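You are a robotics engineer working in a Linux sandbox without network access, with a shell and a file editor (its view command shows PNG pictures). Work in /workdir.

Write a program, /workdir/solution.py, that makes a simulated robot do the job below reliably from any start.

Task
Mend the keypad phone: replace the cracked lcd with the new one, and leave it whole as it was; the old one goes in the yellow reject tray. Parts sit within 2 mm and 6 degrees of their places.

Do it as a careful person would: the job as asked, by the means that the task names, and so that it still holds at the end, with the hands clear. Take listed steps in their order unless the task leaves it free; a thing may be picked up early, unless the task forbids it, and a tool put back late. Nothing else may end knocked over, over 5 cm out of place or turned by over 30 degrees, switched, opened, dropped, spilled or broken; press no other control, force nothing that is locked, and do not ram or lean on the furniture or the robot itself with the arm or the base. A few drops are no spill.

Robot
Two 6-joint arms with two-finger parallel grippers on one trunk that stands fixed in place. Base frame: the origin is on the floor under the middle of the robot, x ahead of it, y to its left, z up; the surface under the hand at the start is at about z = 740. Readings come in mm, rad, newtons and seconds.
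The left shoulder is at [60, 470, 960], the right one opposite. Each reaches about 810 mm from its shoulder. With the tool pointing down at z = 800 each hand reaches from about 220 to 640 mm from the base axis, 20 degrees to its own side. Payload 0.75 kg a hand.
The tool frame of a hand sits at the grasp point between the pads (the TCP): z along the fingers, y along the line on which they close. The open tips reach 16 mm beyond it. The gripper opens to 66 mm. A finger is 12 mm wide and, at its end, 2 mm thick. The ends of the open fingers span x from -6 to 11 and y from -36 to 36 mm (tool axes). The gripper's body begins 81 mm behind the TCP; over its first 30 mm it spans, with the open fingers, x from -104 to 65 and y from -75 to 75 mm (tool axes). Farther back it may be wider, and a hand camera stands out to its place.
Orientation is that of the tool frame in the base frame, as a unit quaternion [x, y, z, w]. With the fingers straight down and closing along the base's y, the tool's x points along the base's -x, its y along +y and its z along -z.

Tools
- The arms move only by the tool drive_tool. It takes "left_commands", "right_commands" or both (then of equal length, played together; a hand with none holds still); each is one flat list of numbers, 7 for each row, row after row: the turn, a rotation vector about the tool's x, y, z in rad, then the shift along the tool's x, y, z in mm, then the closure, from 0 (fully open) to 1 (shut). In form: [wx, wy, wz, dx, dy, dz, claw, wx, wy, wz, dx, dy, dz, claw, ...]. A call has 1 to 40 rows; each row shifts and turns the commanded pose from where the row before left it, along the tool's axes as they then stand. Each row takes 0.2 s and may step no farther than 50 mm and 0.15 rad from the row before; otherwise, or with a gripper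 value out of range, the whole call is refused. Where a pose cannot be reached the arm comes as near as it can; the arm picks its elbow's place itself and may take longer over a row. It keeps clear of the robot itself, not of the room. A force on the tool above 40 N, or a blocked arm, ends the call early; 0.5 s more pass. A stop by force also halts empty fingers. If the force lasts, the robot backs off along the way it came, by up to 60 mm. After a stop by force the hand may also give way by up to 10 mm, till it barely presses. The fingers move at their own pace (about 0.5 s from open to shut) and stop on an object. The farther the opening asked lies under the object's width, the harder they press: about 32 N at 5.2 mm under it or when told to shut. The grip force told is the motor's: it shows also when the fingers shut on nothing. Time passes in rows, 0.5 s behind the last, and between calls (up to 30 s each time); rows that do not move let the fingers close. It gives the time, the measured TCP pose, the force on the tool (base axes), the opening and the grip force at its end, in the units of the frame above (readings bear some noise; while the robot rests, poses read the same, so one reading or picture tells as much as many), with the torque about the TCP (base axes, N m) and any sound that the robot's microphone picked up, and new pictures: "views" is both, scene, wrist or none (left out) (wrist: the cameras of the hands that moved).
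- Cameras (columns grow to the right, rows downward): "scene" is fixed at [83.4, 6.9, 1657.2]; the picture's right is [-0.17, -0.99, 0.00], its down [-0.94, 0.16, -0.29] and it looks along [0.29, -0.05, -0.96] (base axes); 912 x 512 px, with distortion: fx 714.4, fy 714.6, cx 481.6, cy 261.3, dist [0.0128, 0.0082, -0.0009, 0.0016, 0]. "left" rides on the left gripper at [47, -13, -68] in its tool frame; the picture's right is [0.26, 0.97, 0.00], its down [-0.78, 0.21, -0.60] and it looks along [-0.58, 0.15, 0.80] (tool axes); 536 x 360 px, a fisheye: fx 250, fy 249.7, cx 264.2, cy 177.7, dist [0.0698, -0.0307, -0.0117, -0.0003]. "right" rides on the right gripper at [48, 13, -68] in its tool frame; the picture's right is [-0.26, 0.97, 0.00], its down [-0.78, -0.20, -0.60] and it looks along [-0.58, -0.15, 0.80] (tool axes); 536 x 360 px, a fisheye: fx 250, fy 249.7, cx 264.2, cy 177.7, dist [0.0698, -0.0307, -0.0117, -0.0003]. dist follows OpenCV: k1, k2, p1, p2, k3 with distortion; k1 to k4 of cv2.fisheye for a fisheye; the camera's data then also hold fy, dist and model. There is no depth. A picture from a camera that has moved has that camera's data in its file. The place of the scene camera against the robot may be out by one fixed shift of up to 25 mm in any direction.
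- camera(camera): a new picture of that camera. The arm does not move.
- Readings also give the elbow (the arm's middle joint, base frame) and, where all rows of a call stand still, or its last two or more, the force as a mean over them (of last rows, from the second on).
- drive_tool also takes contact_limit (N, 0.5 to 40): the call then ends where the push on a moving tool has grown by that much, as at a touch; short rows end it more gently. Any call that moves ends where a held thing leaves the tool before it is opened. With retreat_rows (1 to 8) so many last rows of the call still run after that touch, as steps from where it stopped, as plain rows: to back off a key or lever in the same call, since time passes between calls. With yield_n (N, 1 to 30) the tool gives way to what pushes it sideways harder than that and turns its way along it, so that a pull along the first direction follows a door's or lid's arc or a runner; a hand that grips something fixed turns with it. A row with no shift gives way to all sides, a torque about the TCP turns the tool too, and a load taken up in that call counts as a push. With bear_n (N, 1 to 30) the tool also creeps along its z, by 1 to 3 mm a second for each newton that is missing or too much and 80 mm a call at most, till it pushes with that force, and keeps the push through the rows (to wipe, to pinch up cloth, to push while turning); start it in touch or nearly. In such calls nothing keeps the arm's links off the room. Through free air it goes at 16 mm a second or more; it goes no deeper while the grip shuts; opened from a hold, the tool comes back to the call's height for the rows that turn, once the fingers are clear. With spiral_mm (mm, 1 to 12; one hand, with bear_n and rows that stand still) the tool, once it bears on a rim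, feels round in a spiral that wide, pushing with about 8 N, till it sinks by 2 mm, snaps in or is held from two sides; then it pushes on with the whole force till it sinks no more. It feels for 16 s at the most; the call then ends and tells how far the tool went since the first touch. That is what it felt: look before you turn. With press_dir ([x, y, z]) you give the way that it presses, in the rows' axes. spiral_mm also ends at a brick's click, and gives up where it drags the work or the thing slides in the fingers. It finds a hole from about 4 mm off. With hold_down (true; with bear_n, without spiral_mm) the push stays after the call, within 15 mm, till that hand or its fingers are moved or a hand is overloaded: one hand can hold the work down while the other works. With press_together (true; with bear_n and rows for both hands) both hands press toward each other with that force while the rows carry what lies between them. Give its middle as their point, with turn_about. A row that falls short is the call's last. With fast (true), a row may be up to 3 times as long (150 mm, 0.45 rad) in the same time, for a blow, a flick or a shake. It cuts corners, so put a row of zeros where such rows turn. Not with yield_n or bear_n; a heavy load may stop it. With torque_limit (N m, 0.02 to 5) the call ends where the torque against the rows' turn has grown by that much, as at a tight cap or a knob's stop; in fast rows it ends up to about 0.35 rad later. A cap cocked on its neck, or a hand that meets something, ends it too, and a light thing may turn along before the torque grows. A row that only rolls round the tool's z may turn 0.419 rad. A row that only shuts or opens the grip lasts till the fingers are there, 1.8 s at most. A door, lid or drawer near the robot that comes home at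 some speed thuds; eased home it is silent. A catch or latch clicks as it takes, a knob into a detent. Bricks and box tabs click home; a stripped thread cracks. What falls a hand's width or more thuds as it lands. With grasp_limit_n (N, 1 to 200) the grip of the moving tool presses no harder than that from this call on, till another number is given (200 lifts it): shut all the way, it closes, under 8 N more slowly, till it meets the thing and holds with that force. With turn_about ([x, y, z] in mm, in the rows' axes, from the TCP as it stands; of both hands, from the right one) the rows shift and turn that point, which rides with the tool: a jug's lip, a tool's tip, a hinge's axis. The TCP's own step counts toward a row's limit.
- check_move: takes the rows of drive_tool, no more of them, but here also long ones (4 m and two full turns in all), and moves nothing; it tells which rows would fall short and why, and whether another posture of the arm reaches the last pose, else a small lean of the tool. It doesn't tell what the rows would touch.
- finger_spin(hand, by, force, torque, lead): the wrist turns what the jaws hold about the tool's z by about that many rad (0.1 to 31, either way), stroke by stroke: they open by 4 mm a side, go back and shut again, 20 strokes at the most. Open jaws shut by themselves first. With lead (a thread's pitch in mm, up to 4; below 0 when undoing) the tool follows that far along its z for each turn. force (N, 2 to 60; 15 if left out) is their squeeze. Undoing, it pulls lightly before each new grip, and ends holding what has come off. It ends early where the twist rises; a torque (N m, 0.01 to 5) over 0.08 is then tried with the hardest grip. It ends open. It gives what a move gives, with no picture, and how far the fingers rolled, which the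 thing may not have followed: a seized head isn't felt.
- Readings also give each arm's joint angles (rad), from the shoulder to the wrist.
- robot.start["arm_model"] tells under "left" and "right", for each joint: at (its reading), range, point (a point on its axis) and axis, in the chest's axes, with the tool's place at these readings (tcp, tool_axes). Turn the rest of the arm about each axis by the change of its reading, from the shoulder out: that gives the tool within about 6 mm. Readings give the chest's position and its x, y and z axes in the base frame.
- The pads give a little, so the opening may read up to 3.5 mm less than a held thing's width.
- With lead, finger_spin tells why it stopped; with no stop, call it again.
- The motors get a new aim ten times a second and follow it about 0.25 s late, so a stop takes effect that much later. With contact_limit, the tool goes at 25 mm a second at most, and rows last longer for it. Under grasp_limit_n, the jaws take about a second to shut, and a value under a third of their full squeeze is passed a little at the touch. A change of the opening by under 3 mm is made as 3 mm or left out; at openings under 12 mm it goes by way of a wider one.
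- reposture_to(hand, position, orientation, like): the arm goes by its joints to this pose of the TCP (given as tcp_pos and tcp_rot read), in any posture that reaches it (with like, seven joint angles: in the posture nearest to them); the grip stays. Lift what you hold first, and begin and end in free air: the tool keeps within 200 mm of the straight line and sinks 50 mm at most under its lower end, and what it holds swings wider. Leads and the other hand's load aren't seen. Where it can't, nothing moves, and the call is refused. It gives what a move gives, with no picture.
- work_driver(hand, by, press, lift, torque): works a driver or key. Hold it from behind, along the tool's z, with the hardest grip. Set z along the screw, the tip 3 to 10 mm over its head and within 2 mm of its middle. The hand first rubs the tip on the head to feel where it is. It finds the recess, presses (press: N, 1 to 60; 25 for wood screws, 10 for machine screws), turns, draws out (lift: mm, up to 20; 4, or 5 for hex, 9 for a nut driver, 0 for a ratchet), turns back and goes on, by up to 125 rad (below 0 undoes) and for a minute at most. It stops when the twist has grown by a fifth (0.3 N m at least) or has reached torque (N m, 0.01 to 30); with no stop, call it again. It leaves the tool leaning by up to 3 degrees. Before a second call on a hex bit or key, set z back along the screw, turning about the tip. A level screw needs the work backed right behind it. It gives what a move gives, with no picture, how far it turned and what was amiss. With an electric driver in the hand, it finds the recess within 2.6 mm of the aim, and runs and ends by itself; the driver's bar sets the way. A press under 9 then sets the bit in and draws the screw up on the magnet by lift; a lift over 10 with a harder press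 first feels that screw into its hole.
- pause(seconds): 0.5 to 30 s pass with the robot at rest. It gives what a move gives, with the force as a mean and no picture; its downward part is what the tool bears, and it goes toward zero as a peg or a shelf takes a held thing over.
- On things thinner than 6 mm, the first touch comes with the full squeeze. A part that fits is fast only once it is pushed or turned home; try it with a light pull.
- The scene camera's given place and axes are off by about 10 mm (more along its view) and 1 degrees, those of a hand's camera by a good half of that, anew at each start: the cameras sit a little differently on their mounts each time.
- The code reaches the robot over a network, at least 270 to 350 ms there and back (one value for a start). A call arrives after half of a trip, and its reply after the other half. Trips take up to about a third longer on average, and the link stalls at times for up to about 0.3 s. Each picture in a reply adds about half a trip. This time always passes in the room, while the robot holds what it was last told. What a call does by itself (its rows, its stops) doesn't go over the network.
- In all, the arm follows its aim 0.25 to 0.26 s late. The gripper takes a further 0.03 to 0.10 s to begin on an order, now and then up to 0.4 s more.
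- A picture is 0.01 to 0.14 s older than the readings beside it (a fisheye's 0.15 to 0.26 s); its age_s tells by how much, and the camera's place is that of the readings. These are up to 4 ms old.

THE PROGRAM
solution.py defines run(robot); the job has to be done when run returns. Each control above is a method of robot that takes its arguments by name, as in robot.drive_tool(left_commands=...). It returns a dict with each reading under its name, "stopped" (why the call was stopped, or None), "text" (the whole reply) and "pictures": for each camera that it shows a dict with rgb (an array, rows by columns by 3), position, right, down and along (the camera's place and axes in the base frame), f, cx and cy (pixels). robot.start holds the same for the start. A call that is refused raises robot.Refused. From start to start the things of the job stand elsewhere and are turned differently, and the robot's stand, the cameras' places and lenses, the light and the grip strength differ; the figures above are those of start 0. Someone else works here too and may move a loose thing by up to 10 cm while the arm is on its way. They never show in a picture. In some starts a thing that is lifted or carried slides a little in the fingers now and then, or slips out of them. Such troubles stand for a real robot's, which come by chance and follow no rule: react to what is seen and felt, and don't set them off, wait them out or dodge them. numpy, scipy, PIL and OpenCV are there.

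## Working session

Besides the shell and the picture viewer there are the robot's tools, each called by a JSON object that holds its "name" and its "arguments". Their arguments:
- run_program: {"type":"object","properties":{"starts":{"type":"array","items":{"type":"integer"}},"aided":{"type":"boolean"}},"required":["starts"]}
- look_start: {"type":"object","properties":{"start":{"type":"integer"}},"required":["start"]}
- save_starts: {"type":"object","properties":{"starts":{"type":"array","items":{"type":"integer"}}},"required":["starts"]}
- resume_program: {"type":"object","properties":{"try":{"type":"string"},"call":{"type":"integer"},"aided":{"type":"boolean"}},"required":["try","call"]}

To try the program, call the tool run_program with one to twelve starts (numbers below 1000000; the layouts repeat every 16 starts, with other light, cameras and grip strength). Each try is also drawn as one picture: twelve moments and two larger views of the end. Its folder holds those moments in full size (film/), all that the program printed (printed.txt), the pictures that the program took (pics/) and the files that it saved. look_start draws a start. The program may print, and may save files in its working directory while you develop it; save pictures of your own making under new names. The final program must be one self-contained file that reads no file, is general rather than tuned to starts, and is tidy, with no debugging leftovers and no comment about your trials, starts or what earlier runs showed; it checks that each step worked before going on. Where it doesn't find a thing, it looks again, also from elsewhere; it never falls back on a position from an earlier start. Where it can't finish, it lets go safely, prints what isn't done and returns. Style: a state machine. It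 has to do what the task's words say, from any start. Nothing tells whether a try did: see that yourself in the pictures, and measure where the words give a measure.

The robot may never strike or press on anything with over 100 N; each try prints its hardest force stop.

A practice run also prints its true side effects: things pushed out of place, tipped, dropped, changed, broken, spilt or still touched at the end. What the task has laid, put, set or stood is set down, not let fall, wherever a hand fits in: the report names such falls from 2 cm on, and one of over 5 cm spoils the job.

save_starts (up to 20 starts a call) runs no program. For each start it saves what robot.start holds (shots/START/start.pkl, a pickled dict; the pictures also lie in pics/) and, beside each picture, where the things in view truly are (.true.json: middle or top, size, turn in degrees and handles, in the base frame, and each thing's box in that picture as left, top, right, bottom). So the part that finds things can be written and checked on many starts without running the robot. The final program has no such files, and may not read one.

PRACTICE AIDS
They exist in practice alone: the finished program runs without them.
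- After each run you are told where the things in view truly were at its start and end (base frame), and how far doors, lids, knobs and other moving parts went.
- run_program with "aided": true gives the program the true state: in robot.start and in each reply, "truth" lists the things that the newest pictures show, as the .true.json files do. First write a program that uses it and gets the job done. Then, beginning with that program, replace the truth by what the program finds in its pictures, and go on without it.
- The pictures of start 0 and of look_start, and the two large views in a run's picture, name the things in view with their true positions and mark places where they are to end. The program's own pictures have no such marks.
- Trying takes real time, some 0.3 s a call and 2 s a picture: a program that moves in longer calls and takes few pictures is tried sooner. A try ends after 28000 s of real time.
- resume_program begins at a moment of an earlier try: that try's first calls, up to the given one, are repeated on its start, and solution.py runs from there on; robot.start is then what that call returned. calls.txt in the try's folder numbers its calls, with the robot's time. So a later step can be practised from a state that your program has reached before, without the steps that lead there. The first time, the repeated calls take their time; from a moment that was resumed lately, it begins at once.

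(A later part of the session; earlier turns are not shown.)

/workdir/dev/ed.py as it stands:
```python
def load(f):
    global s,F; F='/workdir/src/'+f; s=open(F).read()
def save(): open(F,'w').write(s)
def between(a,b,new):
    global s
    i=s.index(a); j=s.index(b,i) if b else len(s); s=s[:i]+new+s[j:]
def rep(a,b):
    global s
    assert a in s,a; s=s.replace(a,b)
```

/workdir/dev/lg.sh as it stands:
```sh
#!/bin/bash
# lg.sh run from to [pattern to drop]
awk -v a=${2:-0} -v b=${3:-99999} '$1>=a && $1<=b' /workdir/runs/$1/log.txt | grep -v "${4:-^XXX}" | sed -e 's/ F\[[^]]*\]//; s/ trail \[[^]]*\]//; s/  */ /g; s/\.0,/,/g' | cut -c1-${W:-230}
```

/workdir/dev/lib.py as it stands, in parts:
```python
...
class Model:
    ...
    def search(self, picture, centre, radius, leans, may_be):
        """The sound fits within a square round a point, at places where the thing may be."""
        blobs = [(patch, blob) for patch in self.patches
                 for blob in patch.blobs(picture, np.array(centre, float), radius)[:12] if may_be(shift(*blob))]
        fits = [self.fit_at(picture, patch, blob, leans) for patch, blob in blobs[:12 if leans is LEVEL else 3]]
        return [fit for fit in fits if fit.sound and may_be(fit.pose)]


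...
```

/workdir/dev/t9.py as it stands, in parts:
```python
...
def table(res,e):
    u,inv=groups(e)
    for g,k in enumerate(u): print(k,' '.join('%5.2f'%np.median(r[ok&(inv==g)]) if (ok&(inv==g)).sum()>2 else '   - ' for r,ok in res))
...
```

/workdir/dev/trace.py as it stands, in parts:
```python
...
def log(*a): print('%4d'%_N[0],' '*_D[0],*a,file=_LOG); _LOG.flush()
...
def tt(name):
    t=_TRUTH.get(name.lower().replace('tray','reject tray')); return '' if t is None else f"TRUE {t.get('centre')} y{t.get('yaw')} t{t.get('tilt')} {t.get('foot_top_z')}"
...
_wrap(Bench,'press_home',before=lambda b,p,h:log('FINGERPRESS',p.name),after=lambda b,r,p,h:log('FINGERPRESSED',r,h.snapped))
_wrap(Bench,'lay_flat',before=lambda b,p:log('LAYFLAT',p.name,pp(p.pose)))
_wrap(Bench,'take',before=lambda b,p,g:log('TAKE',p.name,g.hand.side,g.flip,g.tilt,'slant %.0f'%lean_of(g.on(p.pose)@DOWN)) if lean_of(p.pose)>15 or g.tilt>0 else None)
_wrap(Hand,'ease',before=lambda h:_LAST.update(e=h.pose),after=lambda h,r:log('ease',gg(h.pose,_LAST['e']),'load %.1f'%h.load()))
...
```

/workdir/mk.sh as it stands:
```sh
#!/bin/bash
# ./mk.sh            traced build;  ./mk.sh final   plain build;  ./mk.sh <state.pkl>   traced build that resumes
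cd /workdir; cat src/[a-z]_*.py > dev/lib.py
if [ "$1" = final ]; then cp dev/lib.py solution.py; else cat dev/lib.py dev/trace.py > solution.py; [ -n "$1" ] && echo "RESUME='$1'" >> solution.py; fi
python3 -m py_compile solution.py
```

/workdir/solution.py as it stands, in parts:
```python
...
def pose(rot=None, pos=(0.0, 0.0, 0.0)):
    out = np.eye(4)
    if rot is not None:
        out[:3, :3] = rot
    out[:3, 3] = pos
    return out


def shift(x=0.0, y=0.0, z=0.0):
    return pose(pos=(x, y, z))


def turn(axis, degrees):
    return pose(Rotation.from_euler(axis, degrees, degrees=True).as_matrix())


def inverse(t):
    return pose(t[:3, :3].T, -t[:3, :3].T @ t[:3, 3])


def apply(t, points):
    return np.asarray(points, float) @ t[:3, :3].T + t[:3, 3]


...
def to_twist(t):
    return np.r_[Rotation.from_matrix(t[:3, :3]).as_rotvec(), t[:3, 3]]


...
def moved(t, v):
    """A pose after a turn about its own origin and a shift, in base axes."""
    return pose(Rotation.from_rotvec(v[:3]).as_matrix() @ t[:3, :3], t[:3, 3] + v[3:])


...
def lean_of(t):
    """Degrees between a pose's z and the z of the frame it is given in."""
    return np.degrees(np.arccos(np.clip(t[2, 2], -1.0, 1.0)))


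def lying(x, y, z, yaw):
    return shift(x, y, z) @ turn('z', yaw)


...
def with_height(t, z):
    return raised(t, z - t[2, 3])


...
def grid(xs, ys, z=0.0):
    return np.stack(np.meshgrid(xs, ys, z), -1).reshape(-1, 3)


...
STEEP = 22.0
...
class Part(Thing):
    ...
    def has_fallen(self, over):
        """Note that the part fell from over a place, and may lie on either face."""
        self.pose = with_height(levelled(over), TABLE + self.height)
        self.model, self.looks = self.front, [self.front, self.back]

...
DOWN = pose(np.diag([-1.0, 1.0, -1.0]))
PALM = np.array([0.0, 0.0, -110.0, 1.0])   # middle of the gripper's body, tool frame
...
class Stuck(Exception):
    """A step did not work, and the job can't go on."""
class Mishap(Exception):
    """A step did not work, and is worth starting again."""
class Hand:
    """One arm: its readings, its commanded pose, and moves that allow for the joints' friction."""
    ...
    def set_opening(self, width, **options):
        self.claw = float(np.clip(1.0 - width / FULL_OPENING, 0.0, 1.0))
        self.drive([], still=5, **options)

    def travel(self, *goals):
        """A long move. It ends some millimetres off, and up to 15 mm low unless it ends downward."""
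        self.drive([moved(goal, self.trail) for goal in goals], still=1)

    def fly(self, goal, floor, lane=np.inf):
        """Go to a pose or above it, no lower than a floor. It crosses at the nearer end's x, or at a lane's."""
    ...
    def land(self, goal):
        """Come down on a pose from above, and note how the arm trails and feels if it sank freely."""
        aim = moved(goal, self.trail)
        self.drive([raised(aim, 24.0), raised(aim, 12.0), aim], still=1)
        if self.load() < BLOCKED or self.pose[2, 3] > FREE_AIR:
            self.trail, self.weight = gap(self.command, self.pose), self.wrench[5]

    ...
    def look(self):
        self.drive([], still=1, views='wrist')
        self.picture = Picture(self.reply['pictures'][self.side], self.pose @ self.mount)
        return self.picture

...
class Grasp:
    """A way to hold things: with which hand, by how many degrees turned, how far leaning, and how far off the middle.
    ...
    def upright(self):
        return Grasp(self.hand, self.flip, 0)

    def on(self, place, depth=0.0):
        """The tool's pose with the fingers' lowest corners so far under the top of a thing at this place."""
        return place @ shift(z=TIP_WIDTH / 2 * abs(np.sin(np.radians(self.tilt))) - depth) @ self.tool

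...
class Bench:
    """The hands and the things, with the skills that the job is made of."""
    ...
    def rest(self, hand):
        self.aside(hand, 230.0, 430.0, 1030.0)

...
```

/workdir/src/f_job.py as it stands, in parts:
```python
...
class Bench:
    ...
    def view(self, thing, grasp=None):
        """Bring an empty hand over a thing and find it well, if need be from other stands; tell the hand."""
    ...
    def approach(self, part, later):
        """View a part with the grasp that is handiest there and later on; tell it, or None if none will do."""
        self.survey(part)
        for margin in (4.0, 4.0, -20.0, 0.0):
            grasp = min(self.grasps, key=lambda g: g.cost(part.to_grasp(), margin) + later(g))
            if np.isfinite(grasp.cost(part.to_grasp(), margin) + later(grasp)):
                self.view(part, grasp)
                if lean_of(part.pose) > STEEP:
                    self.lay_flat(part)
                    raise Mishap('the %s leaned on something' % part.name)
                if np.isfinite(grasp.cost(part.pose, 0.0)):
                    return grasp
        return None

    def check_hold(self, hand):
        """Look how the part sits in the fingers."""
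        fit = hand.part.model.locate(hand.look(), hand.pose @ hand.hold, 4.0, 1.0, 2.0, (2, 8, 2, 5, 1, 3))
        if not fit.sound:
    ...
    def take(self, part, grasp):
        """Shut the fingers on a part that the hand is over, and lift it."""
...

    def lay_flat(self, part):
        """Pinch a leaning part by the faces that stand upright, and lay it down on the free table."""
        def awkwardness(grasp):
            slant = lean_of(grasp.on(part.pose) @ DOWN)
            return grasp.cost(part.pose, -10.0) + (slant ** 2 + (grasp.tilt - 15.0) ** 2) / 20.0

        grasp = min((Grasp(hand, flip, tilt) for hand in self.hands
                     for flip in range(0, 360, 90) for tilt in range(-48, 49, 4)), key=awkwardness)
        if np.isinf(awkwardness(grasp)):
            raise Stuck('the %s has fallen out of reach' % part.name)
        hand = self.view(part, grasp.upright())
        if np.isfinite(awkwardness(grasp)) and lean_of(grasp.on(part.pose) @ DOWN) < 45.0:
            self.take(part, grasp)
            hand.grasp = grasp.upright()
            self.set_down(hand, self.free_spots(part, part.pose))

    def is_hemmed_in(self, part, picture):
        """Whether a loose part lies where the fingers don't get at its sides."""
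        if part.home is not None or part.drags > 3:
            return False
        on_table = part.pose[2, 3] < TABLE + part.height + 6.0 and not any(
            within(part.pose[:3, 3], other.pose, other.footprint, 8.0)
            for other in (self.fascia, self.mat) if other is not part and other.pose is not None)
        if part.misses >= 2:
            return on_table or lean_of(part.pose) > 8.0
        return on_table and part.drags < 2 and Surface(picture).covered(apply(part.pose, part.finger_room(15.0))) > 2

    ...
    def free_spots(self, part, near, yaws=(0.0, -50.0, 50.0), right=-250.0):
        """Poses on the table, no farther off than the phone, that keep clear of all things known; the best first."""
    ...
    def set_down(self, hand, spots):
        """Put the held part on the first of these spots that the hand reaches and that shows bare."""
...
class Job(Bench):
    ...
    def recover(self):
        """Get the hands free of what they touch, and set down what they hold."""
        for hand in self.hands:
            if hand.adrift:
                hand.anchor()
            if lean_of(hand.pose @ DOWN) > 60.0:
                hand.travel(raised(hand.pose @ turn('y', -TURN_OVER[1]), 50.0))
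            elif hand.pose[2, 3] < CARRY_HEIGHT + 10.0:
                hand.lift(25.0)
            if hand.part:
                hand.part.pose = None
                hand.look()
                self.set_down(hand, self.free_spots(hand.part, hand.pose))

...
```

```bash
cd /workdir && grep -h -B1 -A1 "out of reach" runs/*/log.txt | grep -v "joint 6" | grep -B1 -A1 "out of reach" | cut -c1-260 | head -40; grep -l check_move dev/*.py runs/*/*.py 2>/dev/null | head; ls runs/043_start49; ls dev
```

```text
a t 106.2 pos [372.8 81.0 844.7] cmd-rd [3.9 -5.4 7.7][-0.8 -1.0 -0.1] F [-6.2 6.6 0.1] op 65.8 0.0  
far t 108.1 pos [371.6 30.0 832.5] cmd-rd [1.4 -22.4 5.0][6.9 -0.9 -0.1] F [-4.8 7.4 1.4] op 65.8 0.0  ['left hand out of reach, approached as far as the arm can: row 4 (row 4: joint 2 at its end (1 is at the shoulder); short by 5.0 mm and 0.035 rad)']
time: 108.1
--
left_elbow: [214.2, 208.8, 1002.8]
left hand out of reach, approached as far as the arm can: row 4 (row 4: joint 2 at its end (1 is at the shoulder); short by 5.0 mm and 0.035 rad)
right_tcp_pos: [300.7, -301.5, 1005.4]
--
chest axes: [[1.0, 0.0, 0.0], [0.0, 1.0, 0.0], [0.0, 0.0, 1.0]]
['chest axes', 'chest position', 'left hand out of reach, approached as far as the arm can', "left joints allow a turn about the tool's z of", 'left_contact_force', 'left_elbow', 'left_finger_force', 'left_ft_torque', 'left_joint angles', 'left_opening', 'left
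back t 110.4 pos [375.8 98.4 830.5] cmd-rd [0.9 -23.1 22.2][6.2 -1.4 0.3] F [6.5 -7.2 -2.5] op 65.8 0.1  
--
  72    HOLD key mat 0.92/181 [1.6 0.2 2.6] yaw -0.0 rp [0.7 -0.5] seat [-0.5 -0.9 15.7] yaw 0.1 rp [0.4 0.3] TRUE [375.0, 4.0, 787.0] y-90.0 t0 [783.0, 791.0]
  73     !! stopped in row 8 (left hand): the held thing left the tool; the commanded pose is now the measured one ["left hand out of reach, approached as far as the arm can: row 7 (row 7: the arm would meet the robot's body; short by 10.0 mm and 0.0 rad)", 's
  73     MISHAP the key mat slipped out of the fingers 
--
  76    fly l [203.9 4.6 843.2] F[2.6 -7.8 -1.7] op 0.0 goal [204.0 1.1 853.2] floor 834 strain [498.5 -14.9]
  78      !!  ["left hand out of reach, approached as far as the arm can: row 3 (row 3: the arm would meet the robot's body; short by 12.0 mm and 0.0 rad)"]
  78      MISHAP the left arm was stopped on its way 
--
  80    fly l [207.4 4.0 848.3] F[1.3 -0.6 -4.0] op 66.0 goal [204.0 1.1 853.2] floor 834 strain [498.7 -15.1]
  81      !!  ["left hand out of reach, approached as far as the arm can: row 3 (row 3: the arm would meet the robot's body; short by 4.0 mm and 0.0 rad)", 'stops so far: 1']
  81      MISHAP the left arm was stopped on its way 
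--
  36   LOWER fascia [216.9 -195.0 747.0] yaw -89.6 rp [0.2 -0.3]
  37      !!  ["right hand out of reach, approached as far as the arm can: row 1 (row 1: the arm would meet the robot's body; short by 15.0 mm and 0.0 rad)"]
  37      MISHAP the right arm was stopped on its way 
--
 280   PICK fascia left tilt 0 strain [480.6 -5.9]
 282      !!  ["left hand out of reach, approached as far as the arm can: row 11 (row 11: the arm would meet the robot's body; short by 10.0 mm and 0.0 rad)"]
 282      MISHAP the left arm was stopped on its way 
--
 287   PICK fascia left tilt 0 strain [480.6 -5.7]
 289      !!  ["left hand out of reach, approached as far as the arm can: row 11 (row 11: the arm would meet the robot's body; short by 8.0 mm and 0.0 rad)"]
 289      MISHAP the left arm was stopped on its way 
--
 294   PICK fascia left tilt 0 strain [480.6 -6.2]
 296      !!  ["left hand out of reach, approached as far as the arm can: row 11 (row 11: the arm would meet the robot's body; short by 9.0 mm and 0.0 rad)"]
 296      MISHAP the left arm was stopped on its way 
--
runs/029_start0/solution.py
runs/029_start10/solution.py
runs/038_start0/solution.py
calls.txt
film
film.png
log.txt
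pics
printed.txt
rec.pkl
solution.py
state0.pkl
state10.pkl
state124.pkl
state137.pkl
state173.pkl
state191.pkl
state192.pkl
state203.pkl
state26.pkl
state58.pkl
state86.pkl
state88.pkl
b1.py
b2.py
b3.py
base0.py
dbg.py
drops.py
e1.py
e10.py
e10b.py
e11.py
e11b.py
e12.py
e12b.py
e13.py
e13b.py
e14.py
e14b.py
e15.py
e15b.py
e16.py
e16b.py
e17.py
e17b.py
e18.py
e18b.py
e19.py
e19b.py
e2.py
e20.py
e20b.py
e21.py
e21b.py
e3.py
e4.py
e5.py
e6.py
e7.py
e8.py
e8b.py
e9.py
e9b.py
ed.py
fing.pkl
fing.py
geo.py
inphone.pkl
lg.sh
lib.py
mont.py
off.py
plot.py
sh.py
sum.sh
t1.py
t10.py
t11.py
t12.py
t13.py
t14.py
t15.py
t16.py
t17.py
t18.py
t19.py
t2.py
t20.py
t21.py
t22.py
t23.py
t24.py
t25.py
t26.py
t27.py
t28.py
t29.py
t3.py
t30.py
t31.py
t4.py
t40.py
t41.py
t42.py
t43.py
t44.py
t45.py
t5.py
t6.py
t7.py
t8.py
t9.py
trace.py
vw.py
x0.py
z1.py
z2.py
z3.py
z4.py
z5.py
z6.py
```

```bash
cd /workdir && cat src/*.py > solution.py && cat >> solution.py <<'E'

def run(robot):
    h=Hand(robot,'left'); r=Hand(robot,'right'); B=Bench(robot); B.rest(B.hands[1])
    f=open('probe.txt','w'); first=True
    for y in (-60,60,140,220,300):
      for tilt in (0,-25,25):
        out=[]
        for yaw in (-180,-135,-90,-45,0,45):
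            g=Grasp(h,0,tilt); at=h.pose; rows=[]; xs=list(range(340,110,-10))
            for goal in [g.on(lying(330,y,800,-90 if yaw<-90 else 0))]+[g.on(lying(x,y,747,yaw)) for x in xs]:
                rows+=list(to_twist(inverse(at)@goal))+[0.0]; at=goal
            try: t=robot.check_move(left_commands=[float(v) for v in rows])['text']
            except robot.Refused as e: t='REF '+str(e)
            if first: print(t[:900]); first=False
            m=[(int(a),b) for a,b in re.findall(r'row (\d+): ([^;]*)',t)]
            body=[a for a,b in m if 'body' in b and a>1]
            if body:
                x=xs[body[0]-2]+10; T=g.on(lying(x,y,747,yaw))
                out.append('%d: x%d palm%.0f corner%.0f'%(yaw,x,(T@PALM)[0],apply(T,grid([-104,65],[-75,75],[-81,-111]))[:,0].min()))
            else: out.append('%d: -- %s'%(yaw,m[:1] and (m[0][0],m[0][1][:12])))
        print(y,tilt,' | '.join(out),file=f,flush=True)
E
```

```text
(no output)
```

{"name": "run_program", "arguments": {"starts": [1], "aided": true}}

```text
start 1: the program ran to its end; ended at 34 s after 91 calls; force stops 0; side effects: none; picture: runs/044_start1/film.png
truly, at the start (base frame, mm): key mat middle [376.0, 53.0, 772.0], turned -90.0 degrees; keypad phone body middle [376.0, 80.0, 764.0], turned -90.0 degrees; new lcd middle [278.0, 168.0, 754.0], turned -66.0 degrees; fascia middle [376.0, 80.0, 770.0], turned -90.0 degrees; cracked lcd middle [376.0, 100.0, 770.0], turned -90.0 degrees; yellow reject tray top [351.0, -85.0, 744.0], turned -116.0 degrees; spares board middle [275.0, 174.0, 746.0], turned -66.0 degrees; reject tray middle [351.0, -85.0, 751.0], turned -116.0 degrees; keypad leaflet middle [614.0, 11.0, 873.0], turned -84.0 degrees
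truly, at the end (base frame, mm): key mat middle [376.0, 53.0, 772.0], turned -90.0 degrees; keypad phone body middle [376.0, 80.0, 764.0], turned -90.0 degrees; new lcd middle [278.0, 168.0, 754.0], turned -66.0 degrees; fascia middle [376.0, 80.0, 770.0], turned -90.0 degrees; cracked lcd middle [376.0, 100.0, 770.0], turned -90.0 degrees; yellow reject tray top [351.0, -85.0, 744.0], turned -116.0 degrees; spares board middle [275.0, 174.0, 746.0], turned -66.0 degrees; black test lead middle [268.0, -470.0, 742.0]; black test plug middle [395.0, -420.0, 745.0], turned -90.0 degrees; black test plug middle [395.0, -520.0, 745.0], turned -90.0 degrees; supply switch middle [536.0, -503.0, 817.0], slid to 0.0 (shut 0.0, open 14.0); keypad leaflet middle [614.0, 11.0, 873.0], turned -84.0 degrees; reject tray middle [351.0, -85.0, 751.0], turned -116.0 degrees
truly, parts that move: supply switch slides from 0 (shut) to 14 (open) mm: 0 at the start, 0 to 0 on the way, 0 at the end
left hand would fall short: row 16, 17, 18, 19, 20, 21, 22, 23, 24 (row 16: the arm would meet the robot's body; short by 5.0 mm and 0.0 rad; no clear posture reaches the last pose from here)
```

```bash
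cd /workdir && ./mk.sh; cat runs/044_start1/probe.txt
```

```text
-60 0 -180: x210 palm206 corner102 | -135: x240 palm237 corner111 | -90: -- (2, 'joint 2 at i') | -45: -- (2, 'joint 2 at i') | 0: x200 palm204 corner139 | 45: x240 palm243 corner144
-60 -25 -180: -- (2, 'joint 2 at i') | -135: x220 palm255 corner127 | -90: x250 palm250 corner175 | -45: x260 palm225 corner130 | 0: x270 palm220 corner161 | 45: -- (2, 'joint 2 at i')
-60 25 -180: -- (1, 'joint 2 at i') | -135: -- (1, 'joint 2 at i') | -90: -- (1, 'joint 2 at i') | -45: -- (1, 'joint 2 at i') | 0: -- (1, 'joint 2 at i') | 45: -- (1, 'joint 2 at i')
60 0 -180: x210 palm206 corner102 | -135: x240 palm237 corner111 | -90: x240 palm240 corner165 | -45: x240 palm243 corner144 | 0: x200 palm204 corner139 | 45: x240 palm243 corner144
60 -25 -180: x180 palm230 corner123 | -135: x220 palm255 corner127 | -90: x250 palm250 corner175 | -45: x260 palm225 corner130 | 0: x270 palm220 corner161 | 45: x260 palm225 corner130
60 25 -180: x340 palm283 corner189 | -135: x310 palm270 corner150 | -90: x250 palm250 corner175 | -45: x220 palm260 corner157 | 0: x180 palm237 corner165 | 45: x210 palm250 corner147
140 0 -180: x210 palm206 corner102 | -135: x240 palm237 corner111 | -90: x240 palm240 corner165 | -45: x240 palm243 corner144 | 0: x200 palm204 corner139 | 45: x240 palm243 corner144
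140 -25 -180: x180 palm230 corner123 | -135: x220 palm255 corner127 | -90: x250 palm250 corner175 | -45: x260 palm225 corner130 | 0: x270 palm220 corner161 | 45: x260 palm225 corner130
140 25 -180: x340 palm283 corner189 | -135: x310 palm270 corner150 | -90: x250 palm250 corner175 | -45: x210 palm250 corner147 | 0: x180 palm237 corner165 | 45: x210 palm250 corner147
220 0 -180: x210 palm206 corner102 | -135: x240 palm237 corner111 | -90: x240 palm240 corner165 | -45: x240 palm243 corner144 | 0: x200 palm204 corner139 | 45: x240 palm243 corner144
220 -25 -180: x180 palm230 corner123 | -135: x220 palm255 corner127 | -90: x250 palm250 corner175 | -45: -- (4, "the arm can'") | 0: x270 palm220 corner161 | 45: x260 palm225 corner130
220 25 -180: x340 palm283 corner189 | -135: x310 palm270 corner150 | -90: x250 palm250 corner175 | -45: x210 palm250 corner147 | 0: x180 palm237 corner165 | 45: x210 palm250 corner147
300 0 -180: x210 palm206 corner102 | -135: x240 palm237 corner111 | -90: x240 palm240 corner165 | -45: x240 palm243 corner144 | 0: x200 palm204 corner139 | 45: x240 palm243 corner144
300 -25 -180: x180 palm230 corner123 | -135: x220 palm255 corner127 | -90: -- (2, "the arm can'") | -45: -- (2, "the arm can'") | 0: x270 palm220 corner161 | 45: x260 palm225 corner130
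300 25 -180: x340 palm283 corner189 | -135: x310 palm270 corner150 | -90: x250 palm250 corner175 | -45: x220 palm260 corner157 | 0: x180 palm237 corner165 | 45: x210 palm250 corner147
```

```bash
cd /workdir && W=200 dev/lg.sh 043_start49 76 100; python3 - <<'E'
import glob,re
# natural slips in runs without test drops: where, and how the part lay afterwards
for f in sorted(glob.glob('/workdir/runs/0[234]*/log.txt')):
    L=open(f).read().split('\n')
    if any('test drop' in l for l in L): continue
    for i,l in enumerate(L):
        m=re.search(r'MISHAP the (.*) slipped',l)
        if m:
            nxt=[x for x in L[i:i+40] if 'SIGHT '+m.group(1) in x and 'TRUE' in x]
            prev=[x.split()[1] for x in L[i-3:i] if x.split()[1]!='!!'][-1]
            print(f.split('/')[3],m.group(1),'after',prev,nxt and re.search('TRUE.*',nxt[0]).group(0))
E
```

```text
 76 land l [375.5 48.1 805.6] op 48.1 miss [-1.4 -1.4 -1.0][0.1 0.2 0.1]
 77 SIGHT key mat 0.80/156 off 1.0 [374.6 49.4 775.9] yaw -88.0 rp [0.2 -2.8] tips [-1.0 0.7 13.4] seat [0.3 0.7 0.4] yaw -0.3 rp [0.7 -0.4] TRUE [377, 54, 772.0] y-90.0 t1 [768, 776.0]
 78 land l [374.6 45.3 799.1] op 48.1 miss [0.0 1.2 -0.3][0.1 0.0 -0.2]
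 82 sink True l [373.6 46.8 790.2] op 48.1 miss [1.0 -0.3 -0.4][0.1 -0.0 -0.2] load -1.0
 83 SIGHT key mat 0.83/162 off 0.7 [374.4 49.9 776.2] yaw -87.7 rp [0.6 -2.4] tips [0.1 -0.9 -2.3] seat [-0.2 0.6 0.7] yaw -0.0 rp [1.1 -0.0] TRUE [377, 54, 772.0] y-90.0 t1 [768, 776.0]
 84 open 0.0 l [373.6 46.9 789.7] op 33.9 31.4
 85 lift l [372.2 49.0 802.5] op 33.9 by [-1.4 2.1 12.8][0.2 0.4 0.1]
 86 !! stopped in row 6 (left hand): the held thing left the tool; the commanded pose is now the measured one ['stopped in row 6 (left hand): the held thing left the tool; the commanded pose is now th
 86 MISHAP the key mat slipped out of the fingers 
 86 ===== recover t 158.3 wall 122 cpu 13
 88 lift l [313.1 48.0 826.8] op 0.0 by [-1.4 3.5 20.5][0.5 0.2 -0.0]
 88 ===== mat_off t 161.6 wall 123 cpu 13
 89 fly l [313.9 48.6 845.4] op 0.0 goal [316.2 43.4 853.2] floor 834 lane inf strain [502.7 -28.9]
 91 land l [316.5 44.7 834.0] op 65.8 miss [-0.3 -1.3 -0.8][-0.2 -0.0 -0.1]
 92 SIGHT key mat(BACK) 0.09/-19x S 1.00/68 off 51.0 [303.5 45.6 749.5] yaw 92.5 rp [0.4 1.3] tips [0.7 -12.4 68.3] TRUE [306, 51, 744.0] y-90.0 t180 [740, 747.0]
 93 fly l [298.9 51.6 840.0] op 65.8 goal [303.3 49.2 855.5] floor 834 lane inf strain [494.0 152.7]
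 94 land l [301.6 47.6 836.8] op 65.8 miss [1.7 1.6 -1.3][0.2 0.0 0.1]
 95 SIGHT key mat(BACK) 1.00/68 S 0.11/11x S 0.12/5x S 1.00/68 off 0.4 [303.6 45.2 749.7] yaw 92.6 rp [0.1 1.4] tips [-2.6 2.2 70.0] TRUE [306, 51, 744.0] y-90.0 t180 [740, 747.0]
 96 fly l [301.7 46.3 845.1] op 65.8 goal [303.8 41.6 855.7] floor 834 lane inf strain [498.3 -26.8]
 97 land l [303.4 42.8 834.3] op 65.8 miss [0.4 -1.2 1.4][0.0 0.0 -0.4]
 98 SIGHT key mat(BACK) 1.00/68 S 1.00/68 off 1.3 [303.0 46.5 749.4] yaw 92.6 rp [0.3 1.2] tips [-1.3 0.1 68.5] TRUE [306, 51, 744.0] y-90.0 t180 [740, 747.0]
 98 PICK key mat left tilt 0 strain [487.9 -27.4]
 100 land l [303.0 42.2 779.6] op 51.9 miss [0.2 1.0 -1.1][-0.0 0.4 0.3]
028_start0 key mat after HOLD []
030_start3 fascia after HOLD TRUE [289.0, 148.0, 743.0] y-105.0 t0 [740.0, 747.0]
032_start2 fascia after HOLD TRUE [290.0, -122.0, 743.0] y-71.0 t0 [740.0, 747.0]
032_start2 cracked LCD after HOLD TRUE [330.0, -60.0, 742.0] y-98.0 t0 [740.0, 745.0]
032_start5 cracked LCD after HOLD TRUE [323.0, -25.0, 742.0] y-83.0 t0 [740.0, 745.0]
032_start5 cracked LCD after HOLD TRUE [308.0, -96.0, 742.0] y-144.0 t0 [740.0, 745.0]
032_start5 fascia after HOLD TRUE [396.0, 78.0, 761.0] y-87.0 t48 [740.0, 781.0]
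035_start15 key mat after LOWER TRUE [275.0, -276.0, 744.0] y-71.0 t0 [740.0, 747.0]
035_start15 fascia after open TRUE [279.0, -157.0, 743.0] y-88.0 t0 [740.0, 747.0]
035_start2 fascia after lift TRUE [342.0, -28.0, 761.0] y-89.0 t48 [740.0, 781.0]
035_start4 key mat after HOLD TRUE [306.0, -133.0, 750.0] y-98.0 t0 [747.0, 754.0]
035_start9 fascia after land TRUE [376.0, 80.0, 772.0] y-90.0 t0 [768.0, 775.0]
037_start32 fascia after HOLD TRUE [292.0, 191.0, 743.0] y-103.0 t0 [740.0, 747.0]
037_start33 fascia after HOLD TRUE [281.0, 90.0, 746.0] y-91.0 t3 [740.0, 753.0]
037_start37 key mat after HOLD TRUE [276.0, 96.0, 744.0] y-91.0 t0 [740.0, 747.0]
037_start39 cracked LCD after HOLD TRUE [371.0, -226.0, 746.0] y-125.0 t0 [744.0, 749.0]
043_start49 key mat after lift TRUE [306.0, 51.0, 744.0] y-90.0 t180 [740.0, 747.0]
043_start49 new LCD after HOLD TRUE [260.0, 137.0, 750.0] y-53.0 t17 [741.0, 760.0]
043_start53 new LCD after HOLD TRUE [275.0, 242.0, 742.0] y-73.0 t0 [740.0, 745.0]
043_start55 fascia after lift TRUE [366.0, 21.0, 743.0] y-93.0 t0 [740.0, 747.0]
```

```bash
cd /workdir && cat > /tmp/e.py <<'E'
exec(open('/workdir/dev/ed.py').read())
load('f_job.py')
rep('''                if lean_of(part.pose) > STEEP:
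                    self.lay_flat(part)
                    raise Mishap('the %s leaned on something' % part.name)
                if np.isfinite(grasp.cost(part.pose, 0.0)):
                    return grasp
        return None
''','''                if lean_of(part.pose) > STEEP:
                    self.rescue(part)
                    raise Mishap('the %s leaned on something' % part.name)
                if np.isfinite(grasp.cost(part.pose, 0.0)):
                    return grasp
        if part.home is None and np.isinf([g.cost(part.pose, 8.0) for g in self.grasps]).all():
            self.rescue(part)
            raise Mishap('the %s lay where it was hard to reach' % part.name)
        return None
''')
between('''    def lay_flat(self, part):''','''    def is_hemmed_in(''','''    def rescue(self, part):
        """Pinch a part that leans or is hard to reach in whatever way suits, and lay it down on the free table."""
        def awkwardness(grasp):
            slant = lean_of(grasp.on(part.pose) @ DOWN)
            cost = min(grasp.cost(part.pose, 10.0), grasp.cost(part.pose, -10.0) + 40.0)
            return cost + (slant ** 2 + (grasp.tilt - 15.0) ** 2) / 20.0 if slant < 45.0 else np.inf

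        grasp = min((Grasp(hand, flip, tilt) for hand in self.hands
                     for flip in range(0, 360, 90) for tilt in range(-48, 49, 4)), key=awkwardness)
        if np.isinf(awkwardness(grasp)):
            raise Stuck('the %s lies out of reach' % part.name)
        hand = self.view(part, grasp.upright())
        if np.isfinite(awkwardness(grasp)):
            self.take(part, grasp)
            hand.grasp = grasp.upright()
            self.set_down(hand, self.free_spots(part, part.pose))

''')
save()
E
cat dev/ed.py; python3 /tmp/e.py && sed -i "s/_wrap(Bench,'lay_flat'/_wrap(Bench,'rescue'/" dev/trace.py && sed -i "s/if lean_of(p.pose)>15 or g.tilt>0 else None/if lean_of(p.pose)>15 or g.tilt>0 or g.flip%180 else None/" dev/trace.py && cat > dev/near.py <<'E'

# ===== development only: leave each carried part once close to the trunk, to exercise the recovery
_carry=Bench.carry; _dropped=set()
def _dcarry(b,h,place):
    if h.part.name not in _dropped:
        _dropped.add(h.part.name); rng=np.random.default_rng(int(abs(h.pose[1,3])*1000)); part=h.part
        sp=b.free_spots(part,shift(270.,h.pose[1,3]+np.sign(h.shoulder[1])*80)); sp=sp[np.isfinite(h.grasp.cost(sp,14.))]
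        sp=sp[sp[:,0,3]<300]
        if len(sp):
            s=sp[0]@turn('z',rng.uniform(-30,30)); g=h.grasp.upright().on(s); h.fly(with_height(g,830.),825.)
            g=moved(g,np.r_[0,np.radians(24),0,0,0,0]); g[0,3]=rng.uniform(222,240); g[2,3]=778.
            h.travel(with_height(g,830.)); h.land(g); h.part=None; part.has_fallen(h.pose@h.hold)
            h.look(); a=tt(part.name); h.set_opening(66.0); h.look(); log('DROPPED',part.name,a,'->',tt(part.name))
            raise Mishap('test drop')
    return _carry(b,h,place)
Bench.carry=_dcarry
E
./mk.sh && cat dev/near.py >> solution.py && sed -n '/def rescue/,/def is_hemmed/p' src/f_job.py
```

```text
def load(f):
    global s,F; F='/workdir/src/'+f; s=open(F).read()
def save(): open(F,'w').write(s)
def between(a,b,new):
    global s
    i=s.index(a); j=s.index(b,i) if b else len(s); s=s[:i]+new+s[j:]
def rep(a,b):
    global s
    assert a in s,a; s=s.replace(a,b)
    def rescue(self, part):
        """Pinch a part that leans or is hard to reach in whatever way suits, and lay it down on the free table."""
        def awkwardness(grasp):
            slant = lean_of(grasp.on(part.pose) @ DOWN)
            cost = min(grasp.cost(part.pose, 10.0), grasp.cost(part.pose, -10.0) + 40.0)
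            return cost + (slant ** 2 + (grasp.tilt - 15.0) ** 2) / 20.0 if slant < 45.0 else np.inf

        grasp = min((Grasp(hand, flip, tilt) for hand in self.hands
                     for flip in range(0, 360, 90) for tilt in range(-48, 49, 4)), key=awkwardness)
        if np.isinf(awkwardness(grasp)):
            raise Stuck('the %s lies out of reach' % part.name)
        hand = self.view(part, grasp.upright())
        if np.isfinite(awkwardness(grasp)):
            self.take(part, grasp)
            hand.grasp = grasp.upright()
            self.set_down(hand, self.free_spots(part, part.pose))

    def is_hemmed_in(self, part, picture):
```

```bash
cd /workdir && cat > /tmp/e.py <<'E'
exec(open('/workdir/dev/ed.py').read())
load('f_job.py')
rep('''            raise Stuck('the %s lies out of reach' % part.name)
''','''            part.pose = None
            raise Mishap('the %s seems to lie out of reach' % part.name)
''')
save()
E
python3 /tmp/e.py; ./mk.sh && cat dev/near.py >> solution.py
```

```text
(no output)
```

{"name": "run_program", "arguments": {"starts": [4,7,11,14], "aided": true}}

```text
start 4: the program ran to its end; ended at 1058 s after 512 calls; force stops 0; side effects: none; picture: runs/045_start4/film.png
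truly, at the start (base frame, mm): key mat middle [426.0, -46.0, 772.0], turned -90.0 degrees; keypad phone body middle [426.0, -20.0, 764.0], turned -90.0 degrees; new lcd middle [352.0, 119.0, 754.0], turned -58.0 degrees; fascia middle [426.0, -20.0, 770.0], turned -90.0 degrees; cracked lcd middle [426.0, 0.0, 770.0], turned -90.0 degrees; yellow reject tray top [425.0, -213.0, 744.0], turned -59.0 degrees; reject tray middle [425.0, -213.0, 751.0], turned -59.0 degrees; spares board middle [348.0, 125.0, 746.0], turned -58.0 degrees; keypad leaflet middle [707.0, -92.0, 873.0], turned -75.0 degrees; black test plug middle [445.0, -520.0, 745.0], turned -90.0 degrees
truly, at the end (base frame, mm): key mat middle [326.0, -256.0, 743.0], turned -80.0 degrees; keypad phone body middle [426.0, -20.0, 764.0], turned -90.0 degrees; new lcd middle [352.0, 119.0, 754.0], turned -58.0 degrees; fascia middle [310.0, -147.0, 743.0], turned -88.0 degrees; cracked lcd middle [271.0, -235.0, 742.0], turned -171.0 degrees; yellow reject tray top [425.0, -213.0, 744.0], turned -59.0 degrees; black test lead middle [318.0, -570.0, 742.0]; black test plug middle [445.0, -520.0, 745.0], turned -90.0 degrees; black test plug middle [445.0, -620.0, 745.0], turned -90.0 degrees; reject tray middle [425.0, -213.0, 751.0], turned -59.0 degrees; spares board middle [348.0, 125.0, 746.0], turned -58.0 degrees; supply switch middle [586.0, -603.0, 817.0], slid to 0.0 (shut 0.0, open 14.0)
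truly, parts that move: supply switch slides from 0 (shut) to 14 (open) mm: 0 at the start, 0 to 0 on the way, 0 at the end
While trying to take the fascia off: test drop.
While trying to take the fascia off: the fascia lay where it was hard to reach.
While trying to take the key mat off: test drop.
While trying to take the key mat off: the key mat lay where it was hard to reach.
While trying to put the cracked LCD in the tray: test drop.
While trying to put the cracked LCD in the tray: the cracked LCD lay where it was hard to reach.
While trying to put the cracked LCD in the tray: the cracked LCD slipped out of the fingers.
While trying to put the cracked LCD in the tray: the cracked LCD was hemmed in and had to be drawn clear.
While trying to put the cracked LCD in the tray: the cracked LCD was hemmed in and had to be drawn clear.
While trying to put the cracked LCD in the tray: the cracked LCD has moved.
While trying to put the cracked LCD in the tray: the cracked LCD has moved.
While trying to put the cracked LCD in the tray: the cracked LCD was hemmed in and had to be drawn clear.
While trying to put the cracked LCD in the tray: the cracked LCD has moved.
While trying to put the cracked LCD in the tray: the cracked LCD has moved.
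While trying to put the cracked LCD in the tray: the cracked LCD was hemmed in and had to be drawn clear.
While trying to put the cracked LCD in the tray: the cracked LCD has moved.
While trying to put the cracked LCD in the tray: the cracked LCD has moved.
While trying to put the cracked LCD in the tray: the cracked LCD has moved.
While trying to put the cracked LCD in the tray: the cracked LCD has moved.
While trying to put the cracked LCD in the tray: the cracked LCD has moved.
Not done: put the cracked LCD in the tray; fit the new LCD; fit the key mat; fit the fascia.

start 7: the program ran to its end; ended at 980 s after 561 calls; force stops 0; side effects: none; picture: runs/045_start7/film.png
truly, at the start (base frame, mm): key mat middle [426.0, 4.0, 772.0], turned -90.0 degrees; keypad phone body middle [426.0, 30.0, 764.0], turned -90.0 degrees; new lcd middle [345.0, 238.0, 754.0], turned -110.0 degrees; fascia middle [426.0, 30.0, 770.0], turned -90.0 degrees; cracked lcd middle [426.0, 50.0, 770.0], turned -90.0 degrees; yellow reject tray top [383.0, -204.0, 744.0], turned -94.0 degrees; spares board middle [347.0, 245.0, 746.0], turned -110.0 degrees; reject tray middle [383.0, -204.0, 751.0], turned -94.0 degrees; keypad leaflet middle [657.0, 33.0, 873.0], turned -78.0 degrees
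truly, at the end (base frame, mm): key mat middle [426.0, 3.0, 772.0], turned -90.0 degrees; keypad phone body middle [426.0, 30.0, 764.0], turned -90.0 degrees; new lcd middle [426.0, 50.0, 770.0], turned -90.0 degrees; fascia middle [426.0, 30.0, 770.0], turned -90.0 degrees; cracked lcd middle [387.0, -213.0, 746.0], turned -140.0 degrees; yellow reject tray top [383.0, -203.0, 744.0], turned -94.0 degrees; black test lead middle [318.0, -520.0, 742.0]; spares board middle [347.0, 245.0, 746.0], turned -110.0 degrees; black test plug middle [445.0, -470.0, 745.0], turned -90.0 degrees; black test plug middle [445.0, -570.0, 745.0], turned -90.0 degrees; reject tray middle [383.0, -203.0, 751.0], turned -94.0 degrees; supply switch middle [586.0, -553.0, 817.0], slid to 0.0 (shut 0.0, open 14.0)
truly, parts that move: supply switch slides from 0 (shut) to 14 (open) mm: 0 at the start, 0 to 0 on the way, 0 at the end
While trying to take the fascia off: test drop.
While trying to take the fascia off: the fascia lay where it was hard to reach.
While trying to take the key mat off: test drop.
While trying to take the key mat off: the key mat lay where it was hard to reach.
While trying to put the cracked LCD in the tray: test drop.
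While trying to put the cracked LCD in the tray: the cracked LCD lay where it was hard to reach.
While trying to fit the new LCD: test drop.
While trying to fit the new LCD: the new LCD lay where it was hard to reach.
The phone is mended.

start 11: the program ran to its end; ended at 1030 s after 607 calls; force stops 0; side effects: none; picture: runs/045_start11/film.png
truly, at the start (base frame, mm): key mat middle [426.0, -47.0, 772.0], turned -90.0 degrees; keypad phone body middle [426.0, -20.0, 764.0], turned -90.0 degrees; new lcd middle [346.0, 152.0, 754.0], turned -105.0 degrees; fascia middle [426.0, -20.0, 770.0], turned -90.0 degrees; cracked lcd middle [426.0, 0.0, 770.0], turned -90.0 degrees; yellow reject tray top [439.0, -255.0, 744.0], turned -66.0 degrees; spares board middle [348.0, 158.0, 746.0], turned -105.0 degrees; reject tray middle [439.0, -255.0, 751.0], turned -66.0 degrees; keypad leaflet middle [645.0, 73.0, 873.0], turned -82.0 degrees
truly, at the end (base frame, mm): key mat middle [426.0, -46.0, 772.0], turned -90.0 degrees; keypad phone body middle [426.0, -20.0, 764.0], turned -90.0 degrees; new lcd middle [426.0, 0.0, 770.0], turned -90.0 degrees; fascia middle [426.0, -20.0, 770.0], turned -90.0 degrees; cracked lcd middle [445.0, -264.0, 746.0], turned -157.0 degrees; yellow reject tray top [439.0, -255.0, 744.0], turned -66.0 degrees; black test lead middle [318.0, -570.0, 742.0]; black test plug middle [445.0, -520.0, 745.0], turned -90.0 degrees; reject tray middle [439.0, -255.0, 751.0], turned -66.0 degrees; black test plug middle [445.0, -620.0, 745.0], turned -90.0 degrees; spares board middle [348.0, 158.0, 746.0], turned -105.0 degrees
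truly, parts that move: supply switch slides from 0 (shut) to 14 (open) mm: 0 at the start, 0 to 0 on the way, 0 at the end
While trying to take the fascia off: test drop.
While trying to take the fascia off: the fascia lay where it was hard to reach.
While trying to take the key mat off: test drop.
While trying to take the key mat off: the key mat lay where it was hard to reach.
While trying to put the cracked LCD in the tray: test drop.
While trying to put the cracked LCD in the tray: the cracked LCD lay where it was hard to reach.
While trying to fit the new LCD: test drop.
While trying to fit the new LCD: the new LCD lay where it was hard to reach.
While trying to fit the fascia: the fascia has moved.
The phone is mended.

start 14: the program ran to its end; ended at 1066 s after 600 calls; force stops 0; side effects: none; picture: runs/045_start14/film.png
truly, at the start (base frame, mm): key mat middle [376.0, -46.0, 772.0], turned -90.0 degrees; keypad phone body middle [376.0, -20.0, 764.0], turned -90.0 degrees; new lcd middle [374.0, 217.0, 754.0], turned -112.0 degrees; fascia middle [376.0, -20.0, 770.0], turned -90.0 degrees; cracked lcd middle [376.0, 0.0, 770.0], turned -90.0 degrees; yellow reject tray top [493.0, -56.0, 744.0], turned 64.0 degrees; reject tray middle [493.0, -56.0, 751.0], turned 64.0 degrees; spares board middle [377.0, 224.0, 746.0], turned -112.0 degrees; keypad leaflet middle [697.0, -75.0, 873.0], turned -83.0 degrees
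truly, at the end (base frame, mm): key mat middle [376.0, -46.0, 772.0], turned -90.0 degrees; keypad phone body middle [376.0, -20.0, 764.0], turned -90.0 degrees; new lcd middle [376.0, 0.0, 770.0], turned -90.0 degrees; fascia middle [376.0, -20.0, 770.0], turned -90.0 degrees; cracked lcd middle [494.0, -55.0, 746.0], turned -131.0 degrees; yellow reject tray top [493.0, -56.0, 744.0], turned 64.0 degrees; black test lead middle [268.0, -570.0, 742.0]; black test plug middle [395.0, -520.0, 745.0], turned -90.0 degrees; spares board middle [377.0, 224.0, 746.0], turned -112.0 degrees; black test plug middle [395.0, -620.0, 745.0], turned -90.0 degrees; supply switch middle [536.0, -603.0, 817.0], slid to 0.0 (shut 0.0, open 14.0)
truly, parts that move: supply switch slides from 0 (shut) to 14 (open) mm: 0 at the start, 0 to 0 on the way, 0 at the end
While trying to take the fascia off: test drop.
While trying to take the fascia off: the fascia lay where it was hard to reach.
While trying to take the key mat off: test drop.
While trying to take the key mat off: the key mat lay where it was hard to reach.
While trying to put the cracked LCD in the tray: test drop.
While trying to put the cracked LCD in the tray: the cracked LCD lay where it was hard to reach.
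While trying to fit the new LCD: test drop.
While trying to fit the new LCD: the new LCD lay where it was hard to reach.
The phone is mended.
```

```bash
cd /workdir && dev/sum.sh 045 | cut -c1-330
```

```text
== 045_start11  607 end wall 513
   33:fas.r-4 {54 DROPPED fascia TRUE [229.0, -84.0, 779.0] y-103.0 t27 [759.0, 798.0] -> TRUE [217.0, -80.0, 743.0] y-113.0 t0 [740.0, 747.0]} 
   MISHAP@54 test drop
   {55 LAYFLAT fascia [229.6 -88.4 747.0] yaw -93.1 rp [0.0 -0.0]} {58 TAKE fascia right 90 16 slant 12} 
   MISHAP@89 the fascia lay where it was hard to reach
   94:fas.r0 128:key.r0 {158 DROPPED key mat TRUE [219.0, -87.0, 771.0] y-95.0 t27 [759.0, 784.0] -> TRUE [210.0, -87.0, 744.0] y-95.0 t0 [740.0, 747.0]} 
   MISHAP@158 test drop
   {159 LAYFLAT key mat [219.4 -91.3 747.2] yaw -85.8 rp [0.0 -0.0]} {162 TAKE key mat right 90 24 slant 23} 
   MISHAP@194 the key mat lay where it was hard to reach
   199:key.r0 291:cra.r-12 {318 DROPPED cracked LCD TRUE [218.0, -73.0, 773.0] y-80.0 t27 [761.0, 786.0] -> TRUE [212.0, -75.0, 742.0] y-83.0 t0 [740.0, 745.0]} 
   MISHAP@318 test drop
   {319 LAYFLAT cracked LCD [217.5 -69.8 745.5] yaw -70.5 rp [0.0 -0} {322 TAKE cracked LCD right 90 24 slant 22} 
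   MISHAP@353 the cracked LCD lay where it was hard to reach
   358:cra.r0 393:new.l-8 {412 DROPPED new LCD TRUE [229.0, 64.0, 758.0] y-72.0 t28 [740.0, 775.0] -> TRUE [226.0, 66.0, 742.0] y-70.0 t0 [740.0, 745.0]} 
   MISHAP@412 test drop
   {416 LAYFLAT new LCD [221.2 68.5 747.0] yaw -67.2 rp [-2.0 -0.6]} {419 TAKE new LCD left 90 20 slant 21} 
   MISHAP@445 the new LCD lay where it was hard to reach
   450:new.l-8 <3+11 20.2N snap [0.6 0.4 0.1]> 496:key.r0 <11+5 7.1N [-0.1 0.6 -0.5]> 552:fas.r-4 
   MISHAP@555 the fascia has moved
   560:fas.r-4 <7+10 18.2N snap [-0.5 -0.1 -0.2]>
== 045_start14  600 end wall 515
   33:fas.r0 {52 DROPPED fascia TRUE [223.0, -99.0, 770.0] y-101.0 t25 [753.0, 787.0] -> TRUE [218.0, -99.0, 743.0] y-107.0 t0 [740.0, 747.0]} 
   MISHAP@52 test drop
   {53 LAYFLAT fascia [226.1 -102.4 747.0] yaw -98.9 rp [0.0 -0.0]} {56 TAKE fascia right 90 20 slant 20} 
   MISHAP@84 the fascia lay where it was hard to reach
   89:fas.r0 125:key.r0 {161 DROPPED key mat TRUE [219.0, -79.0, 769.0] y-103.0 t24 [756.0, 783.0] -> TRUE [216.0, -78.0, 744.0] y-109.0 t0 [740.0, 747.0]} 
   MISHAP@161 test drop
   {162 LAYFLAT key mat [222.0 -82.1 747.2] yaw -101.5 rp [0.0 -0.0]} {165 TAKE key mat right 90 20 slant 21} 
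   MISHAP@204 the key mat lay where it was hard to reach
   209:key.r0 274:cra.r-12 {303 DROPPED cracked LCD TRUE [214.0, -16.0, 767.0] y-93.0 t28 [751.0, 783.0] -> TRUE [211.0, -19.0, 742.0] y-98.0 t0 [740.0, 745.0]} 
   MISHAP@303 test drop
   {304 LAYFLAT cracked LCD [217.2 -12.2 745.5] yaw -90.3 rp [0.0 -0} {307 TAKE cracked LCD right 90 24 slant 23} 
   MISHAP@337 the cracked LCD lay where it was hard to reach
   342:cra.r-12 389:new.l0 {417 DROPPED new LCD TRUE [223.0, 219.0, 772.0] y-79.0 t27 [761.0, 783.0] -> TRUE [218.0, 222.0, 742.0] y-91.0 t0 [740.0, 745.0]} 
   MISHAP@417 test drop
   {421 LAYFLAT new LCD [223.7 228.2 739.1] yaw -96.2 rp [0.3 1.7]} {424 TAKE new LCD left 90 20 slant 17} 
   MISHAP@456 the new LCD lay where it was hard to reach
   461:new.l0 <2+5 9.8N snap [0.1 0.1 -0.3]> 511:key.r0 <12+6 8.3N [-0.3 0.2 -0.2]> 561:fas.r0 <2+9 18.1N snap [0.0 0.1 -0.2]>
== 045_start4  512 end wall 659
   27:fas.r-4 {47 DROPPED fascia TRUE [219.0, -101.0, 766.0] y-107.0 t23 [742.0, 790.0] -> TRUE [218.0, -102.0, 743.0] y-107.0 t0 [740.0, 747.0]} 
   MISHAP@47 test drop
   {48 LAYFLAT fascia [220.5 -100.7 747.0] yaw -108.4 rp [0.0 -0.0]} {51 TAKE fascia right 90 24 slant 27} 
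   MISHAP@76 the fascia lay where it was hard to reach
   81:fas.r0 117:key.r0 {147 DROPPED key mat TRUE [232.0, -40.0, 759.0] y-94.0 t20 [747.0, 771.0] -> TRUE [230.0, -41.0, 744.0] y-96.0 t0 [740.0, 747.0]} 
   MISHAP@147 test drop
   {152 LAYFLAT key mat [230.2 -34.2 745.8] yaw -101.1 rp [1.3 0.5]} {156 TAKE key mat right 90 20 slant 23} 
   MISHAP@186 the key mat lay where it was hard to reach
   191:key.r0 257:cra.r-12 {275 DROPPED cracked LCD TRUE [218.0, -46.0, 763.0] y-110.0 t28 [745.0, 781.0] -> TRUE [216.0, -48.0, 742.0] y-114.0 t0 [740.0, 745.0]} 
   MISHAP@275 test drop
   {276 LAYFLAT cracked LCD [222.8 -39.9 745.5] yaw -110.3 rp [0.0 -} {279 TAKE cracked LCD right 90 20 slant 22} 
   MISHAP@302 the cracked LCD lay where it was hard to reach
   307:cra.r0 
   MISHAP@320 the cracked LCD slipped out of the fingers
   331:cra.r0 {331 DRAG cracked LCD [293.8 -235.0 749.6] yaw -172.0 rp [1.2 8.7} 
   MISHAP@354 the cracked LCD was hemmed in and had to be drawn clear
   362:cra.r0 {362 DRAG cracked LCD [291.8 -233.4 749.8] yaw -171.7 rp [-0.4 6.} 
   MISHAP@384 the cracked LCD was hemmed in and had to be drawn clear
   389:cra.r0 
   MISHAP@392 the cracked LCD has moved
   397:cra.r0 
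   MISHAP@400 the cracked LCD has moved
   405:cra.r0 {405 DRAG cracked LCD [286.1 -233.0 749.8] yaw -171.8 rp [-1.5 6.} 
   MISHAP@427 the cracked LCD was hemmed in and had to be drawn clear
   432:cra.r0 
   MISHAP@435 the cracked LCD has moved
   440:cra.r0 
   MISHAP@443 the cracked LCD has moved
   448:cra.r0 {448 DRAG cracked LCD [281.5 -235.0 749.3] yaw -172.7 rp [-1.5 6.} 
   MISHAP@470 the cracked LCD was hemmed in and had to be drawn clear
   475:cra.r0 
   MISHAP@478 the cracked LCD has moved
   483:cra.r0 
   MISHAP@486 the cracked LCD has moved
   491:cra.r0 
   MISHAP@494 the cracked LCD has moved
   499:cra.r0 
   MISHAP@502 the cracked LCD has moved
   507:cra.r0 
   MISHAP@510 the cracked LCD has moved
  
== 045_start7  561 end wall 482
   39:fas.l-4 {57 DROPPED fascia TRUE [232.0, 107.0, 770.0] y-104.0 t23 [752.0, 787.0] -> TRUE [228.0, 108.0, 743.0] y-107.0 t0 [740.0, 747.0]} 
   MISHAP@57 test drop
   {61 LAYFLAT fascia [230.5 114.5 743.5] yaw -111.3 rp [0.7 2.3]} {64 TAKE fascia left 90 20 slant 19} 
   MISHAP@97 the fascia lay where it was hard to reach
   102:fas.l0 135:key.r-8 {154 DROPPED key mat TRUE [217.0, -61.0, 777.0] y-90.0 t27 [762.0, 791.0] -> TRUE [215.0, -60.0, 744.0] y-98.0 t0 [740.0, 747.0]} 
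   MISHAP@154 test drop
   {155 LAYFLAT key mat [218.1 -60.8 747.2] yaw -83.6 rp [0.0 -0.0]} {158 TAKE key mat right 90 24 slant 22} 
   MISHAP@194 the key mat lay where it was hard to reach
   199:key.r0 270:cra.r-24 {289 DROPPED cracked LCD TRUE [217.0, -21.0, 780.0] y-92.0 t38 [758.0, 802.0] -> TRUE [213.0, -15.0, 742.0] y-94.0 t0 [740.0, 745.0]} 
   MISHAP@289 test drop
   {290 LAYFLAT cracked LCD [218.5 -13.5 745.5] yaw -88.0 rp [0.0 -0} {293 TAKE cracked LCD right 90 24 slant 21} 
   MISHAP@328 the cracked LCD lay where it was hard to reach
   333:cra.r0 366:new.l0 {383 DROPPED new LCD TRUE [221.0, 0.0, 765.0] y-64.0 t25 [751.0, 778.0] -> TRUE [219.0, -1.0, 742.0] y-64.0 t0 [740.0, 745.0]} 
   MISHAP@383 test drop
   {387 LAYFLAT new LCD [220.6 12.7 739.9] yaw -67.3 rp [1.4 0.9]} {390 TAKE new LCD left 90 24 slant 23} 
   MISHAP@425 the new LCD lay where it was hard to reach
   430:new.l0 <5+5 10.7N snap [-0.3 0.0 -0.3]> 472:key.r-8 <4+7 8.6N [-0.5 0.5 0.1]> 515:fas.l-4 <10+10 19.1N snap [-0.0 0.4 -0.1]>
```

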